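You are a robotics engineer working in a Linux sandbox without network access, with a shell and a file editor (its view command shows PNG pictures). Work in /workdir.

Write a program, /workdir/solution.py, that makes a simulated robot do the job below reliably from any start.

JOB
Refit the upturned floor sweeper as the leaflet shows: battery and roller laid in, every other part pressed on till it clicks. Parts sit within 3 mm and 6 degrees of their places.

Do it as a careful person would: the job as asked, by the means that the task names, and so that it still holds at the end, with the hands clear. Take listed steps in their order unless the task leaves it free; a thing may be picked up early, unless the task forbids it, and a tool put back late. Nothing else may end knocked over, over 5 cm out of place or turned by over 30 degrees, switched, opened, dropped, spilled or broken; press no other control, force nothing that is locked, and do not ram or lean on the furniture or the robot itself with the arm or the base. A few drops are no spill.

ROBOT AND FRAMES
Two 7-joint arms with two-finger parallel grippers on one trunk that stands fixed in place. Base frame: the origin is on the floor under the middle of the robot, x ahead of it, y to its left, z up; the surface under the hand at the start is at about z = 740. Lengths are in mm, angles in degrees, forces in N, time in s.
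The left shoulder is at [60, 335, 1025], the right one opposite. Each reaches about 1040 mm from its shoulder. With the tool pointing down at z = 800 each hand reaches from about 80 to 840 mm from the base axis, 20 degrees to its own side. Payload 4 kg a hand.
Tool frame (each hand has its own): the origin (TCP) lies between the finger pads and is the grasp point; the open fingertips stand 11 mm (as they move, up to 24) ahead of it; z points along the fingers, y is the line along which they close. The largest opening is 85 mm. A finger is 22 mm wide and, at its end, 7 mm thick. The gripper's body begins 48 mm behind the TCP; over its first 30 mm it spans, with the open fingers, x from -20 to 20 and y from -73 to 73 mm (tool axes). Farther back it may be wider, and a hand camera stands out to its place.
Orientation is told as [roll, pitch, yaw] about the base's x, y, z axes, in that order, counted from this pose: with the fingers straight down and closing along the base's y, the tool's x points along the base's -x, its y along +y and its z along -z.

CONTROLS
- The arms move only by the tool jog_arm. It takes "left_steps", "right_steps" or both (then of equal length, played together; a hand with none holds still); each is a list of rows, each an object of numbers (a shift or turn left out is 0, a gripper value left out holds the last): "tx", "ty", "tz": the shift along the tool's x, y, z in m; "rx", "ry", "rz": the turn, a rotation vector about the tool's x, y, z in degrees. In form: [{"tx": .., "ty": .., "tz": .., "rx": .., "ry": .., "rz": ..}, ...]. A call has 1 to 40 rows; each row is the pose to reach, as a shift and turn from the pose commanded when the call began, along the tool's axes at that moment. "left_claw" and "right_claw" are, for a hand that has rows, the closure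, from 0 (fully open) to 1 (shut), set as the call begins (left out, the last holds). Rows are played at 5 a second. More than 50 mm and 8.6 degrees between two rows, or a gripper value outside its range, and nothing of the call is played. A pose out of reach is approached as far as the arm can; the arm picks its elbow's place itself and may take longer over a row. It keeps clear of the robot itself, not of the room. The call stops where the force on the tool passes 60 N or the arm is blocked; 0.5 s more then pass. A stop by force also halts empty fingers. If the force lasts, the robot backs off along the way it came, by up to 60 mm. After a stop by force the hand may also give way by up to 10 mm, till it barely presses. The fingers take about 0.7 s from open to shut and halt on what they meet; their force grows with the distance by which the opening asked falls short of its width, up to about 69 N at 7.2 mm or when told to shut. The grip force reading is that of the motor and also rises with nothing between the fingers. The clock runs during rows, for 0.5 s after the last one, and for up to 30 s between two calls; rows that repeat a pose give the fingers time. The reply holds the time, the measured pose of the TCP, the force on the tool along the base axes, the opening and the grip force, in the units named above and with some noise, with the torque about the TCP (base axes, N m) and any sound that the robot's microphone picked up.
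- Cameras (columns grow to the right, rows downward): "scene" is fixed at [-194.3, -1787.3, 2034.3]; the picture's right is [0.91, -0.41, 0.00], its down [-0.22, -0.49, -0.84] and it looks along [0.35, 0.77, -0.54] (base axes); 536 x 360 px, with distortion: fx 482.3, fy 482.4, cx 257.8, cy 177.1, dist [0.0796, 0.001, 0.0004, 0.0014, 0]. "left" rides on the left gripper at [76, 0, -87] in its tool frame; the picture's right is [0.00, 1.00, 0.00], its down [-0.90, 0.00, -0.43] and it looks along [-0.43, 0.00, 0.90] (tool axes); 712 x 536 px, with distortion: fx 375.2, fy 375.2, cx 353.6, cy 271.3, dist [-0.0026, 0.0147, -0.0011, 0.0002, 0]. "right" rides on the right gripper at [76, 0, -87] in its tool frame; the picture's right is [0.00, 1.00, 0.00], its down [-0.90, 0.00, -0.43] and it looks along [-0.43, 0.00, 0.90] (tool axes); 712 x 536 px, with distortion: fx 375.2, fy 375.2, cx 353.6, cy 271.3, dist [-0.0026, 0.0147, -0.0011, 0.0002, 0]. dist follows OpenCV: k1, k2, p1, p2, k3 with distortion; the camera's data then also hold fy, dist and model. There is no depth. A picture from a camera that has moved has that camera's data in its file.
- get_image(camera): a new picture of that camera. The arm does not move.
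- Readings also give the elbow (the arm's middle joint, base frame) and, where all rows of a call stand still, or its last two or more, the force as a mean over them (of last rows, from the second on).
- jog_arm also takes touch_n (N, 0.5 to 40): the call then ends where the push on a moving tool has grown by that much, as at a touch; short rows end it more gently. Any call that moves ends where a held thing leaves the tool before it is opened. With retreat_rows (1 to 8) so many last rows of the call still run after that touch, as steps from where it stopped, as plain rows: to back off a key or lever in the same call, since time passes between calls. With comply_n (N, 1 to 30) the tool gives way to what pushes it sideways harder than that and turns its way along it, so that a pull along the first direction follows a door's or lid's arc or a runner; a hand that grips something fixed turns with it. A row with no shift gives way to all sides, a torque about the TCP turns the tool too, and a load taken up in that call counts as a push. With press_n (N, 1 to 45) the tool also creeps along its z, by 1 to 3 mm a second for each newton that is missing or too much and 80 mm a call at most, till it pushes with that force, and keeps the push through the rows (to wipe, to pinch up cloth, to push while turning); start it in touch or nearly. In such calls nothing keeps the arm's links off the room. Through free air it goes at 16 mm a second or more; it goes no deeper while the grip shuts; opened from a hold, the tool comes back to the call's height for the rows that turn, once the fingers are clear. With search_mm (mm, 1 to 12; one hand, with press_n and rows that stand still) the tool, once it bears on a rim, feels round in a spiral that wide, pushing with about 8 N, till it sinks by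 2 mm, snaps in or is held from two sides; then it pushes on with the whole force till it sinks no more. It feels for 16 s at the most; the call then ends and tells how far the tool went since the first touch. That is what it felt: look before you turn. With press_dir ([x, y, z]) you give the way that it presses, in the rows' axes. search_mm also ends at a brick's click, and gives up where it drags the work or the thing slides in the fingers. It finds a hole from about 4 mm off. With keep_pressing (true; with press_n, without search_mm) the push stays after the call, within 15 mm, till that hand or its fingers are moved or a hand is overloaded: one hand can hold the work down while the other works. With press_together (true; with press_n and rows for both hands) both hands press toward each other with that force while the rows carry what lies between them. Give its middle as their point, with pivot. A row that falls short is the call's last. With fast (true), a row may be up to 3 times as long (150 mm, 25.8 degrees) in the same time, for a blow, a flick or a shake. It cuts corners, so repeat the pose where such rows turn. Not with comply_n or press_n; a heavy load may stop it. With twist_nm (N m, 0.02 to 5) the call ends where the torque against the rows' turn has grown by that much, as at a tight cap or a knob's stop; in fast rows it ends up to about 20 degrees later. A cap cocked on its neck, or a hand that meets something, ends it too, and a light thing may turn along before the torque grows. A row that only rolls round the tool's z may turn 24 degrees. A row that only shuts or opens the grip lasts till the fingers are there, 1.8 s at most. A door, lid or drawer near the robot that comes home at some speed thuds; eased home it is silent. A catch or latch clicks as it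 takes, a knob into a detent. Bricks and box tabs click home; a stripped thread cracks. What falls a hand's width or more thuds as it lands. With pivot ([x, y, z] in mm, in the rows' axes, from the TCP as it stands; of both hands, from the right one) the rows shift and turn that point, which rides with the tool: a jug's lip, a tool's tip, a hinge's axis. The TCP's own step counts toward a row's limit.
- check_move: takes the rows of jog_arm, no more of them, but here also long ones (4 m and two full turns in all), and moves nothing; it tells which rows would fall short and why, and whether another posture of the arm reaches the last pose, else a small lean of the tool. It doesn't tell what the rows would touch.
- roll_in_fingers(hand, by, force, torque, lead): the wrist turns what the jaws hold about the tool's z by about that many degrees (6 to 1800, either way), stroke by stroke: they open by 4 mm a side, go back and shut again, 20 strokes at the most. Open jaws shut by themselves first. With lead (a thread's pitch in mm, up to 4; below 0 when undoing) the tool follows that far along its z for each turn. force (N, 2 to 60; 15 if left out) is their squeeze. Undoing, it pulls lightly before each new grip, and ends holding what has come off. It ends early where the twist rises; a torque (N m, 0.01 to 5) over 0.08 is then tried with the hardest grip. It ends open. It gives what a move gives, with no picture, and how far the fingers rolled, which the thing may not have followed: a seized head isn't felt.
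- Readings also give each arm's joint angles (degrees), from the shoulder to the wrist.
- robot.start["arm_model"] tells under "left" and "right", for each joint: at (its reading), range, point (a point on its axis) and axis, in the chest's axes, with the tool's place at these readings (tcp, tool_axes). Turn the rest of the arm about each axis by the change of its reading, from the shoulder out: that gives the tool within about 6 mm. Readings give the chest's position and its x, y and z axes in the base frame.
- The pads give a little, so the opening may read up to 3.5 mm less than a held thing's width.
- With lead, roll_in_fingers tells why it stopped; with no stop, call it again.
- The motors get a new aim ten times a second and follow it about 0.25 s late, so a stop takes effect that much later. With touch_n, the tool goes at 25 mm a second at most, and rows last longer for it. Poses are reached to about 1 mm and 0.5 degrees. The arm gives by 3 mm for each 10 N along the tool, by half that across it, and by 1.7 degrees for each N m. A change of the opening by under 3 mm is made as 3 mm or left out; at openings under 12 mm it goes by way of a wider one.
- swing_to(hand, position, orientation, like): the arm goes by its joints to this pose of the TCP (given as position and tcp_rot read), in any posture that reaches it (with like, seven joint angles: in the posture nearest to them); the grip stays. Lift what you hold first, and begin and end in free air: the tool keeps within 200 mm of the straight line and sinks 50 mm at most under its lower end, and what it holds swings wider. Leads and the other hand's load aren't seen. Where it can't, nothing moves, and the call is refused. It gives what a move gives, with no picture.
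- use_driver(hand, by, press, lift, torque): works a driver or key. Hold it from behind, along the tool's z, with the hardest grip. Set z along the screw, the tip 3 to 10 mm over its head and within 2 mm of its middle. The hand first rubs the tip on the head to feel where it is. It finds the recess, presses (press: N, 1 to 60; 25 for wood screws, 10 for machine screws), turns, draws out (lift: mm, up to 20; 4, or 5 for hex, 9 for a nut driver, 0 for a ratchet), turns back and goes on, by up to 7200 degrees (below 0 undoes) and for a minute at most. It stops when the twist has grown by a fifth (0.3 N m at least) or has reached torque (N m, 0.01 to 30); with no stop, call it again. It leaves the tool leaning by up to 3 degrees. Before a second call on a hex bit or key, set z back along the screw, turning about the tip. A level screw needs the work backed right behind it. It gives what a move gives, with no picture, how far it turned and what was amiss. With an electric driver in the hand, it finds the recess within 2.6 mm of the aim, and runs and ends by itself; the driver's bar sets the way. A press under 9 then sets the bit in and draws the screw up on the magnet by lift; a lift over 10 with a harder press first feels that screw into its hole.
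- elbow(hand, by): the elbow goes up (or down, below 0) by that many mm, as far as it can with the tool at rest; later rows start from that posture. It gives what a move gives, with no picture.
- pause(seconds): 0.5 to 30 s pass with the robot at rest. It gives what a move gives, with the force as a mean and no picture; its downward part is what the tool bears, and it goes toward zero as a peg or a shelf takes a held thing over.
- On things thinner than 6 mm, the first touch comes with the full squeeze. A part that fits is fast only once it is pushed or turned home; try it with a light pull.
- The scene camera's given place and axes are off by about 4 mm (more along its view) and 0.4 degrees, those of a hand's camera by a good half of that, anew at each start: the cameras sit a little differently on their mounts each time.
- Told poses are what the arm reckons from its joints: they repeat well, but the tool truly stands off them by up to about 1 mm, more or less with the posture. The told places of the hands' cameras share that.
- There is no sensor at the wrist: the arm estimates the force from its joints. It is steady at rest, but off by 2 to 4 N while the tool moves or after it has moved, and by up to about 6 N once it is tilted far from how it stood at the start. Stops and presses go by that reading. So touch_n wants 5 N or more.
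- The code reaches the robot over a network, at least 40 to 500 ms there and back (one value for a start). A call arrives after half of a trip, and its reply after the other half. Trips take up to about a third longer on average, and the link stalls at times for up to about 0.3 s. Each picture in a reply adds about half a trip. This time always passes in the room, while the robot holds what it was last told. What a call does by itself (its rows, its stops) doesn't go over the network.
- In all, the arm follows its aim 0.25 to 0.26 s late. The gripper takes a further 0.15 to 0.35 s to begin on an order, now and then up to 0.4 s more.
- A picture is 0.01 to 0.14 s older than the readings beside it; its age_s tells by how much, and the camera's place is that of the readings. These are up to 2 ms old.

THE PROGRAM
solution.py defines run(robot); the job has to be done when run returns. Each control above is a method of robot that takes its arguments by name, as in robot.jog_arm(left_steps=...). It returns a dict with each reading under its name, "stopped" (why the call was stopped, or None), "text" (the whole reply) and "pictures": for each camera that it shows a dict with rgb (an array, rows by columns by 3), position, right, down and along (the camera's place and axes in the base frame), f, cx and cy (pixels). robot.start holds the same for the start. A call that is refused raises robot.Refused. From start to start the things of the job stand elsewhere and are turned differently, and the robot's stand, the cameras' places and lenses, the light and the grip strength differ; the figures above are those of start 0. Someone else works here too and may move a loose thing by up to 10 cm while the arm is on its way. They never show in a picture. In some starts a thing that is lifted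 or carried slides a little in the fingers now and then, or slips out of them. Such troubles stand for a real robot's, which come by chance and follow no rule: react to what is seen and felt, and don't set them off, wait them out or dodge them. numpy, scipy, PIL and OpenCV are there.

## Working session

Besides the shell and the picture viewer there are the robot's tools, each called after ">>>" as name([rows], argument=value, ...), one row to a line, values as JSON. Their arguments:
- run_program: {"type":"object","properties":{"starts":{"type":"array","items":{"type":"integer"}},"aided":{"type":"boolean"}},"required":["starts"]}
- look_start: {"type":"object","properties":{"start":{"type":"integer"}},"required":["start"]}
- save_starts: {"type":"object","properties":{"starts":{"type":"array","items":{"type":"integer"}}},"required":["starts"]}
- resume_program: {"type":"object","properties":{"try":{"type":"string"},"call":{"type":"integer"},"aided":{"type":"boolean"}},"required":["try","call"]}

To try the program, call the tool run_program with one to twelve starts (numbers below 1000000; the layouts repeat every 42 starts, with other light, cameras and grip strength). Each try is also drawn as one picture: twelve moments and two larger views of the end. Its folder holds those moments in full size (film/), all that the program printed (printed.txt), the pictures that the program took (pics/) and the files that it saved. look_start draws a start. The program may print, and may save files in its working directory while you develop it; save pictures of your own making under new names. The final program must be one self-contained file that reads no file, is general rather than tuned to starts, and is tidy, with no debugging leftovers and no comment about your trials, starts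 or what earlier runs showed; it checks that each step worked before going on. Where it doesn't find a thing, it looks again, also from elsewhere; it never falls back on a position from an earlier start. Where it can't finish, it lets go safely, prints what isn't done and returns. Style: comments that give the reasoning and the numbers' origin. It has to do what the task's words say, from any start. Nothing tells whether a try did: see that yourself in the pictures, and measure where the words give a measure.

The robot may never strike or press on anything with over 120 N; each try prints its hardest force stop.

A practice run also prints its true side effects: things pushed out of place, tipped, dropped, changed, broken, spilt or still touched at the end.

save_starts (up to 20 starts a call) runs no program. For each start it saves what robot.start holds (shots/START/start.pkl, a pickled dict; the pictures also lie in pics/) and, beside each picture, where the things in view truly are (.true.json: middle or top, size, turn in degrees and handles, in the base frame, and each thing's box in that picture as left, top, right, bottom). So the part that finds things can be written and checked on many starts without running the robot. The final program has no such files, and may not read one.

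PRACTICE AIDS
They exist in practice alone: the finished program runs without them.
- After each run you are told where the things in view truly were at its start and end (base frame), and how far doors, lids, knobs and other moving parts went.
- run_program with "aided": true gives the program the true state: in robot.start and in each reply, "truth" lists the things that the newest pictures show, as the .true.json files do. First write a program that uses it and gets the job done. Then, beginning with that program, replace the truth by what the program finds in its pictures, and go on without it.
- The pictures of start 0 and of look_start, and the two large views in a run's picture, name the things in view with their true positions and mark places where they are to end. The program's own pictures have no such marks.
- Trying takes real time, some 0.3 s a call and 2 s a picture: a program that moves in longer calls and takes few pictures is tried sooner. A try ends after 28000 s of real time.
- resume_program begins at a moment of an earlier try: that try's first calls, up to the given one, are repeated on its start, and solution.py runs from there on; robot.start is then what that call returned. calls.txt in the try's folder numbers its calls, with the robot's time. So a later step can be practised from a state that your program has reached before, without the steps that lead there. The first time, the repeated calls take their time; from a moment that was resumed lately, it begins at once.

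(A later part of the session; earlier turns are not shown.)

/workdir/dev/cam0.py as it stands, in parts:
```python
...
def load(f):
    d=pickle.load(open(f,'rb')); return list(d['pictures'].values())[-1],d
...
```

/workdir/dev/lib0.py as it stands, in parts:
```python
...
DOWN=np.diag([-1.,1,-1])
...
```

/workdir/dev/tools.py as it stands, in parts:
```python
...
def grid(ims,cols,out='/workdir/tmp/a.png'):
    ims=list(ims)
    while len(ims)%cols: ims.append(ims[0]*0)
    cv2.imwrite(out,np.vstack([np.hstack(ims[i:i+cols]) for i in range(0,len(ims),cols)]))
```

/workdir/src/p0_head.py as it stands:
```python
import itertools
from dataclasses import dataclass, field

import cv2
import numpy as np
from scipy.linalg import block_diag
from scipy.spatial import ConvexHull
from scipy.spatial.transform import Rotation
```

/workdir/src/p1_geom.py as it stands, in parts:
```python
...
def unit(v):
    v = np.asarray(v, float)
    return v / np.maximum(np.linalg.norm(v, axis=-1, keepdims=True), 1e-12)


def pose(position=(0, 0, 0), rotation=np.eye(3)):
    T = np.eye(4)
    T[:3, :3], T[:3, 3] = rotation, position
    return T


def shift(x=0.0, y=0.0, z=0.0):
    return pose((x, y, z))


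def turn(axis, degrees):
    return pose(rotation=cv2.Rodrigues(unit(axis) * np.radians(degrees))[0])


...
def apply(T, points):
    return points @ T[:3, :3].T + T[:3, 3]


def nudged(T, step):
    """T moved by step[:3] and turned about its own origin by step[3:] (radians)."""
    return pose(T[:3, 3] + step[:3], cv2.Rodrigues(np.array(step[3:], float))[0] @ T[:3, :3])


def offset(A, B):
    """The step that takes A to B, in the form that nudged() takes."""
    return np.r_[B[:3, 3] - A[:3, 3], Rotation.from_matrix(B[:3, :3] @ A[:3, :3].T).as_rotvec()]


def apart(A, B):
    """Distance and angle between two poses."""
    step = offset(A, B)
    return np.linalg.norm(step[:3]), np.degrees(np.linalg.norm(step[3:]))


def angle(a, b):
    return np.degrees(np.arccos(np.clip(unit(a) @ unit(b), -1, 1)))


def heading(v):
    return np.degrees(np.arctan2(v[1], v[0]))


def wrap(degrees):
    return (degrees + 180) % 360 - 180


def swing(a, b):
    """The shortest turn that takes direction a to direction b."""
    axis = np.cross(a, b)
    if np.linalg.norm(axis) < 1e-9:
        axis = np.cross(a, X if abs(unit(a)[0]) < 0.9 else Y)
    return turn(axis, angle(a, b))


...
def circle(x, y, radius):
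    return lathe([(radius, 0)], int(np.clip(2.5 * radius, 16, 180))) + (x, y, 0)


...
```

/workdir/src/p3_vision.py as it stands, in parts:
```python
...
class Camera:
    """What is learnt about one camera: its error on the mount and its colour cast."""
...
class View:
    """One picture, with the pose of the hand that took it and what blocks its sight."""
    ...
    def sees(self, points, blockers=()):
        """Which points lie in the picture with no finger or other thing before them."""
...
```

```bash
cd /workdir && cat > src/p5_arm.py <<'E'


# ----------------------------------------------------------------------------
# One arm: what it can reach, and its moves.
# ----------------------------------------------------------------------------
class Trouble(Exception):
    """A step did not go as planned."""


def lean(axis):
    """The tool pointing along the axis, with no spin."""
    return swing(-Z, axis) @ DOWN


def spin(T):
    """The tool's yaw once it is swung back to point straight down."""
    return heading((swing(T[:3, 2], -Z) @ T @ DOWN)[:3, 0])


def between(A, B, spun, step=40.0):
    """Poses from A to B, within a row's limits (50 mm, 8.6 degrees), spinning by `spun`."""
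    turned = abs(spun) + 1.3 * angle(A[:3, 2], B[:3, 2])
    count = int(np.ceil(max(1, apart(A, B)[0] / step, turned / 7.5)))
    return [shift(*(A + t * (B - A))[:3, 3]) @ lean((A + t * (B - A))[:3, 2]) @ turn(-Z, spin(A) + t * spun)
            for t in np.arange(1, count + 1) / count]


def straight(A, B, step=40.0):
    return between(A, B, wrap(spin(B) - spin(A)), step)


class Arm:
    def __init__(self, robot, side):
        self.robot, self.side, self.sign = robot, side, 1 if side == "left" else -1
        model = robot.start["arm_model"][side]
        shoulder, elbow, wrist = np.array(model["point"])[1::2]
        self.shoulder = shoulder + robot.start["chest position"]
        self.upper, self.fore, self.hand = np.linalg.norm(np.diff([shoulder, elbow, wrist, model["tcp"]], axis=0), axis=1)
        self.limits = np.array(model["range"])[:, 1]
        self.camera = Camera()
        self.read(robot.start)
        self.aim = self.tool

    def read(self, reply):
        def reading(name):
            return np.array(reply[f"{self.side}_{name}"], float)

        turned = Rotation.from_euler("xyz", reading("tcp_rot"), degrees=True).as_matrix()
        self.tool = pose(reading("position"), turned) @ DOWN
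        self.width, self.force, self.elbow = float(reading("width")), reading("contact_force"), reading("elbow")
        self.roll = reading("joint angles")[[4, 6]].sum()
        self.reply = reply

    def posture(self, tools):
        """For tool poses: the least angle left to a joint's limit, and the wrist's roll.

        Left to itself the arm holds its elbow 5 to 35 degrees outward of straight up, so only
        those postures count. The roll is the sum of joints 5 and 7.
        """
        reach = tools[:, :3, 3] - self.hand * tools[:, :3, 2] - self.shoulder
        span, line = np.linalg.norm(reach, axis=1, keepdims=True), unit(reach)
        foot = (self.upper ** 2 - self.fore ** 2 + span ** 2) / (2 * span)
        height = np.sqrt((self.upper ** 2 - foot ** 2).clip(1e-6))
        up = unit(Z - line[:, 2:] * line)
        out = np.radians([5, 20, 35])[:, None, None]
        elbow = foot * line + height * (np.cos(out) * up + np.sin(out) * self.sign * np.cross(up, line))
        fore = unit(reach - elbow)
        hinge = unit(np.cross(elbow, fore))
        wrist = np.stack([np.cross(hinge, fore), hinge, fore], 2) @ (tools[:, :3, :3] * (-1, -1, 1))
        j4, j6 = np.degrees(np.arccos(np.clip([(unit(elbow) * fore).sum(2), wrist[..., 2, 2]], -1, 1)))
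        j5 = self.sign * np.degrees(np.arctan2(wrist[..., 1, 2], wrist[..., 0, 2]))
        j7 = self.sign * np.degrees(np.arctan2(wrist[..., 2, 1], -wrist[..., 2, 0]))
        # The elbow is kept 15 degrees bent, and the wrist off its straight and its folded-back postures.
        margin = np.min([self.limits[3] - j4, j4 - 15, self.limits[5] - j6, j6, 125 - abs(j5),
                         self.limits[6] - abs(j7)], axis=0) - [[5], [0], [5]]
        best = margin.argmax(0), np.arange(len(tools))
        return margin[best], (j5 + j7)[best]

    def spin_to(self, target):
        """The spin that leads to the target without running the last joint into its stop."""
        wanted = self.sign * (self.roll - self.posture(target[None])[1][0])
        return wanted + wrap(spin(target) - spin(self.tool) - wanted)

    def rows(self, path):
        """Rows for a path. They count from the measured pose, so the arm's steady error cancels."""
        axes = self.aim[:3, :3]
        steps = [np.r_[s[:3] @ axes / 1000, np.degrees(s[3:] @ axes)] for s in (offset(self.tool, T) for T in path)]
        return [dict(zip(("tx", "ty", "tz", "rx", "ry", "rz"), map(float, step))) for step in steps]

    def jog(self, path, width=None, **options):
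        """Play a path, with the fingers set to a width. False if something stopped it."""
        if width is not None:
            options[f"{self.side}_claw"] = float(np.clip(1 - width / OPENING, 0, 1))
        if "press_dir" in options:
            options["press_dir"] = [float(v) for v in options["press_dir"] @ self.aim[:3, :3]]
        while path:
            # A call takes 40 rows, and a row's turn has to stay under a half turn.
            count = len(list(itertools.takewhile(lambda T: apart(self.tool, T)[1] < 165, path[:40])))
            rows, self.aim = self.rows(path[:count]), nudged(self.aim, offset(self.tool, path[count - 1]))
            self.read(self.robot.jog_arm(**{f"{self.side}_steps": rows}, **options))
            gap = apart(self.tool, path[count - 1])
            short = gap[0] > 12 or gap[1] > 4
            if short or self.reply["stopped"] or "press_n" in options or any("arm can" in key for key in self.reply):
                self.aim = self.tool  # the robot has dropped its aim, too
            if self.reply["stopped"] or (short and "press_n" not in options):
                return False
            path = path[count:]
        return True

    def look(self):
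        picture = self.robot.get_image(camera=self.side)["pictures"][self.side]
        return View(picture, self.camera, self.tool, self.width)
E
cat > dev/t7.py <<'E'
exec(open('/workdir/dev/tools.py').read())
class R: start=pickle.load(open('shots/1/start.pkl','rb'))
a=Arm(R,'left'); b=Arm(R,'right'); print(a.shoulder,a.upper,a.fore,a.hand,a.limits,a.roll,a.posture(a.tool[None]),b.roll,b.posture(b.tool[None]),spin(a.tool))
T=shift(500,200,1000)@turn(Z,70)@DOWN; print(spin(T),apart(between(a.tool,T,70)[-1],T),a.spin_to(T),b.spin_to(shift(500,-200,1000)@turn(Z,70)@DOWN))
v=View(R.start['pictures']['left'],a.camera,a.tool,85)
g=np.mgrid[0:712:8,0:536:8].reshape(2,-1).T
pts=apply(v.frame,np.c_[(g-v.centre)/v.focal,np.ones(len(g))]*400)
ims=[]
for w in(85,40,0):
    v=View(R.start['pictures']['left'],a.camera,a.tool,w); s=v.sees(pts); print(w,s.mean())
    im=(v.rgb[...,::-1]*255).astype(np.uint8).copy()
    for p in g[~s]: cv2.circle(im,tuple(map(int,p)),1,(0,0,255),-1)
    ims.append(im)
grid(ims,2)
for p in[(470,420,0),(620,330,0),(560,430,90),(560,130,90),(520,60,180),(540,150,270)]:
    print(p,a.posture((shift(p[0],p[1],1040)@turn(Z,p[2])@DOWN)[None]))
E
python dev/t7.py
```

```text
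[  57.8  334.8 1024.9] 420.8628398896724 314.4388175782373 309.50012924068386 [175. 126. 175. 145. 175. 117. 175.] 169.4 (array([27.3]), array([167.87])) 155.29999999999998 (array([36.35]), array([154.19])) 0.10000000000000002
70.0 (np.float64(0.0), np.float64(0.09999999999999375)) 69.9 -290.1
85 0.746268656716418
40 0.7175918161998994
0 0.7232936441388563
(470, 420, 0) (array([5.61]), array([191.69]))
(620, 330, 0) (array([8.6]), array([191.21]))
(560, 430, 90) (array([33.43]), array([104.64]))
(560, 130, 90) (array([30.43]), array([73.27]))
(520, 60, 180) (array([30.91]), array([-25.52]))
(540, 150, 270) (array([32.97]), array([-106.82]))
```

View /workdir/tmp/a.png

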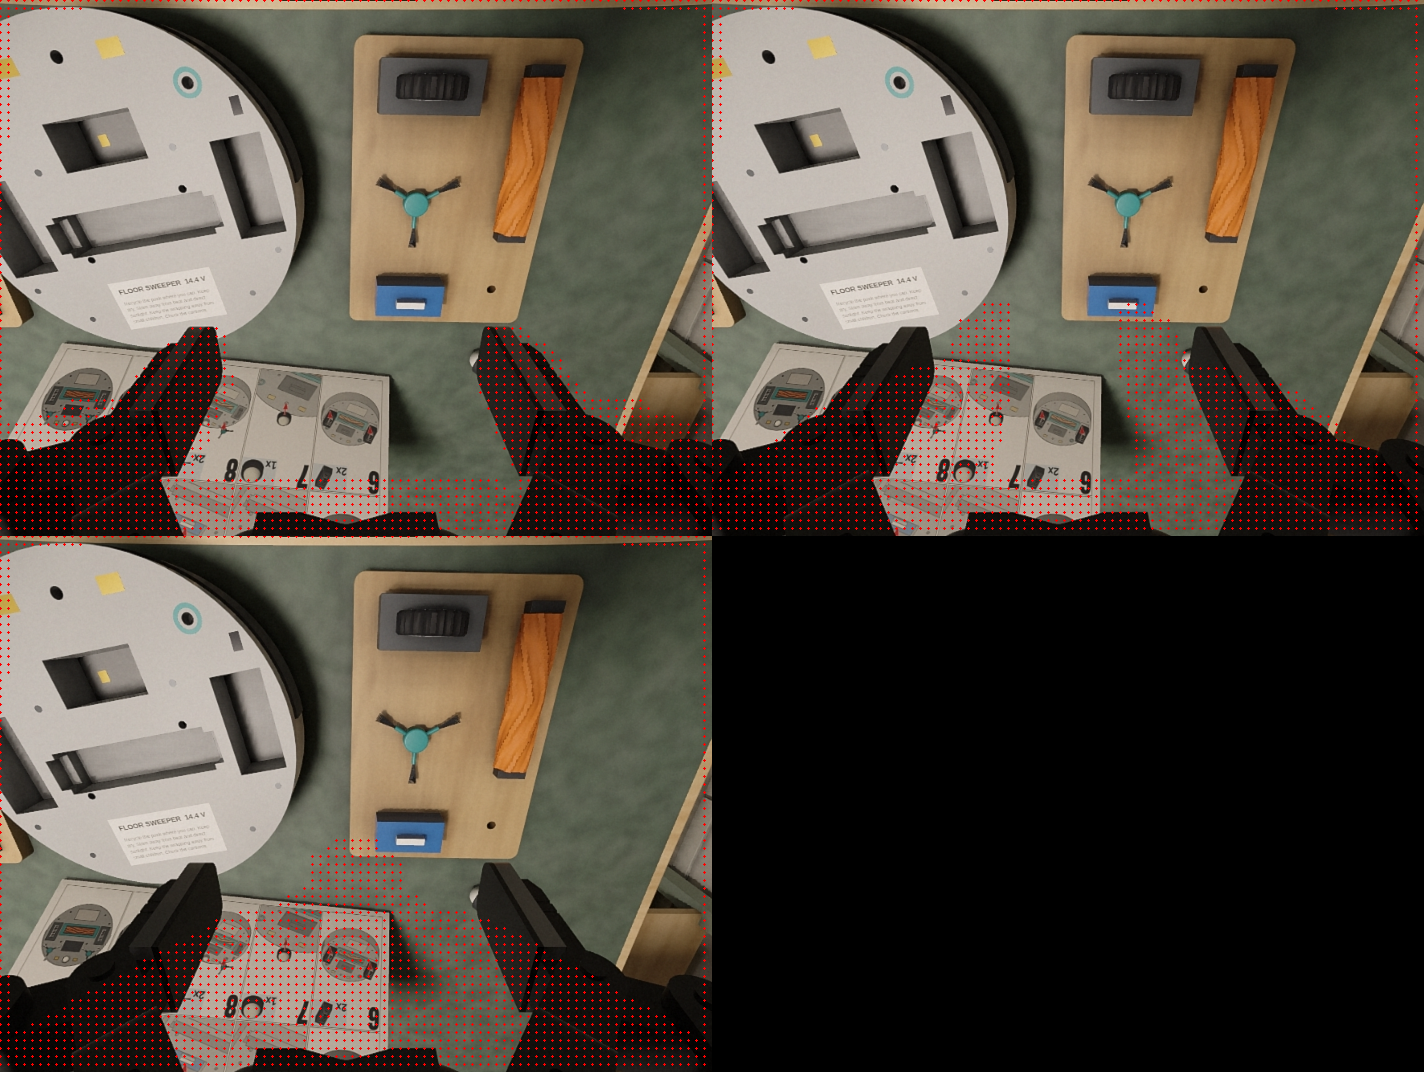

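```bash
cd /workdir && cat > dev/x2.py <<'E'

import pickle
def run(robot):
    arms=[Arm(robot,s) for s in("left","right")]
    out=[]
    def go(a,x,y,yaw,z=1040):
        T=shift(x,a.sign*y,z)@turn(Z,a.sign*yaw)@DOWN
        ok=a.jog(between(a.tool,T,a.spin_to(T)))
        print(a.side,ok,np.round(apart(a.tool,T),2),np.round(apart(a.tool,a.aim),2),a.reply['time'],a.reply[a.side+'_joint angles'],[k for k in a.reply if 'arm can' in k])
    def pic(a):
        r=robot.get_image(camera=a.side); out.append((a.side,r['pictures'][a.side],a.tool,a.width,r.get('truth')))
    for a in arms: out.append((a.side,robot.start['pictures'][a.side],a.tool,a.width,robot.start.get('truth')))
    for a in arms: go(a,470,400,20); pic(a)
    for a in arms:
        for p in [(610,300,15),(560,450,90),(560,130,90),(520,60,180),(540,150,270),(540,330,180)]:
            go(a,*p); pic(a)
        go(a,380,480,90,1080)
    pickle.dump(out,open('survey.pkl','wb'))
E
cat src/p0_head.py src/p1_geom.py src/p2_models.py src/p3_vision.py src/p5_arm.py dev/x2.py > solution.py
```

```text
(no output)
```

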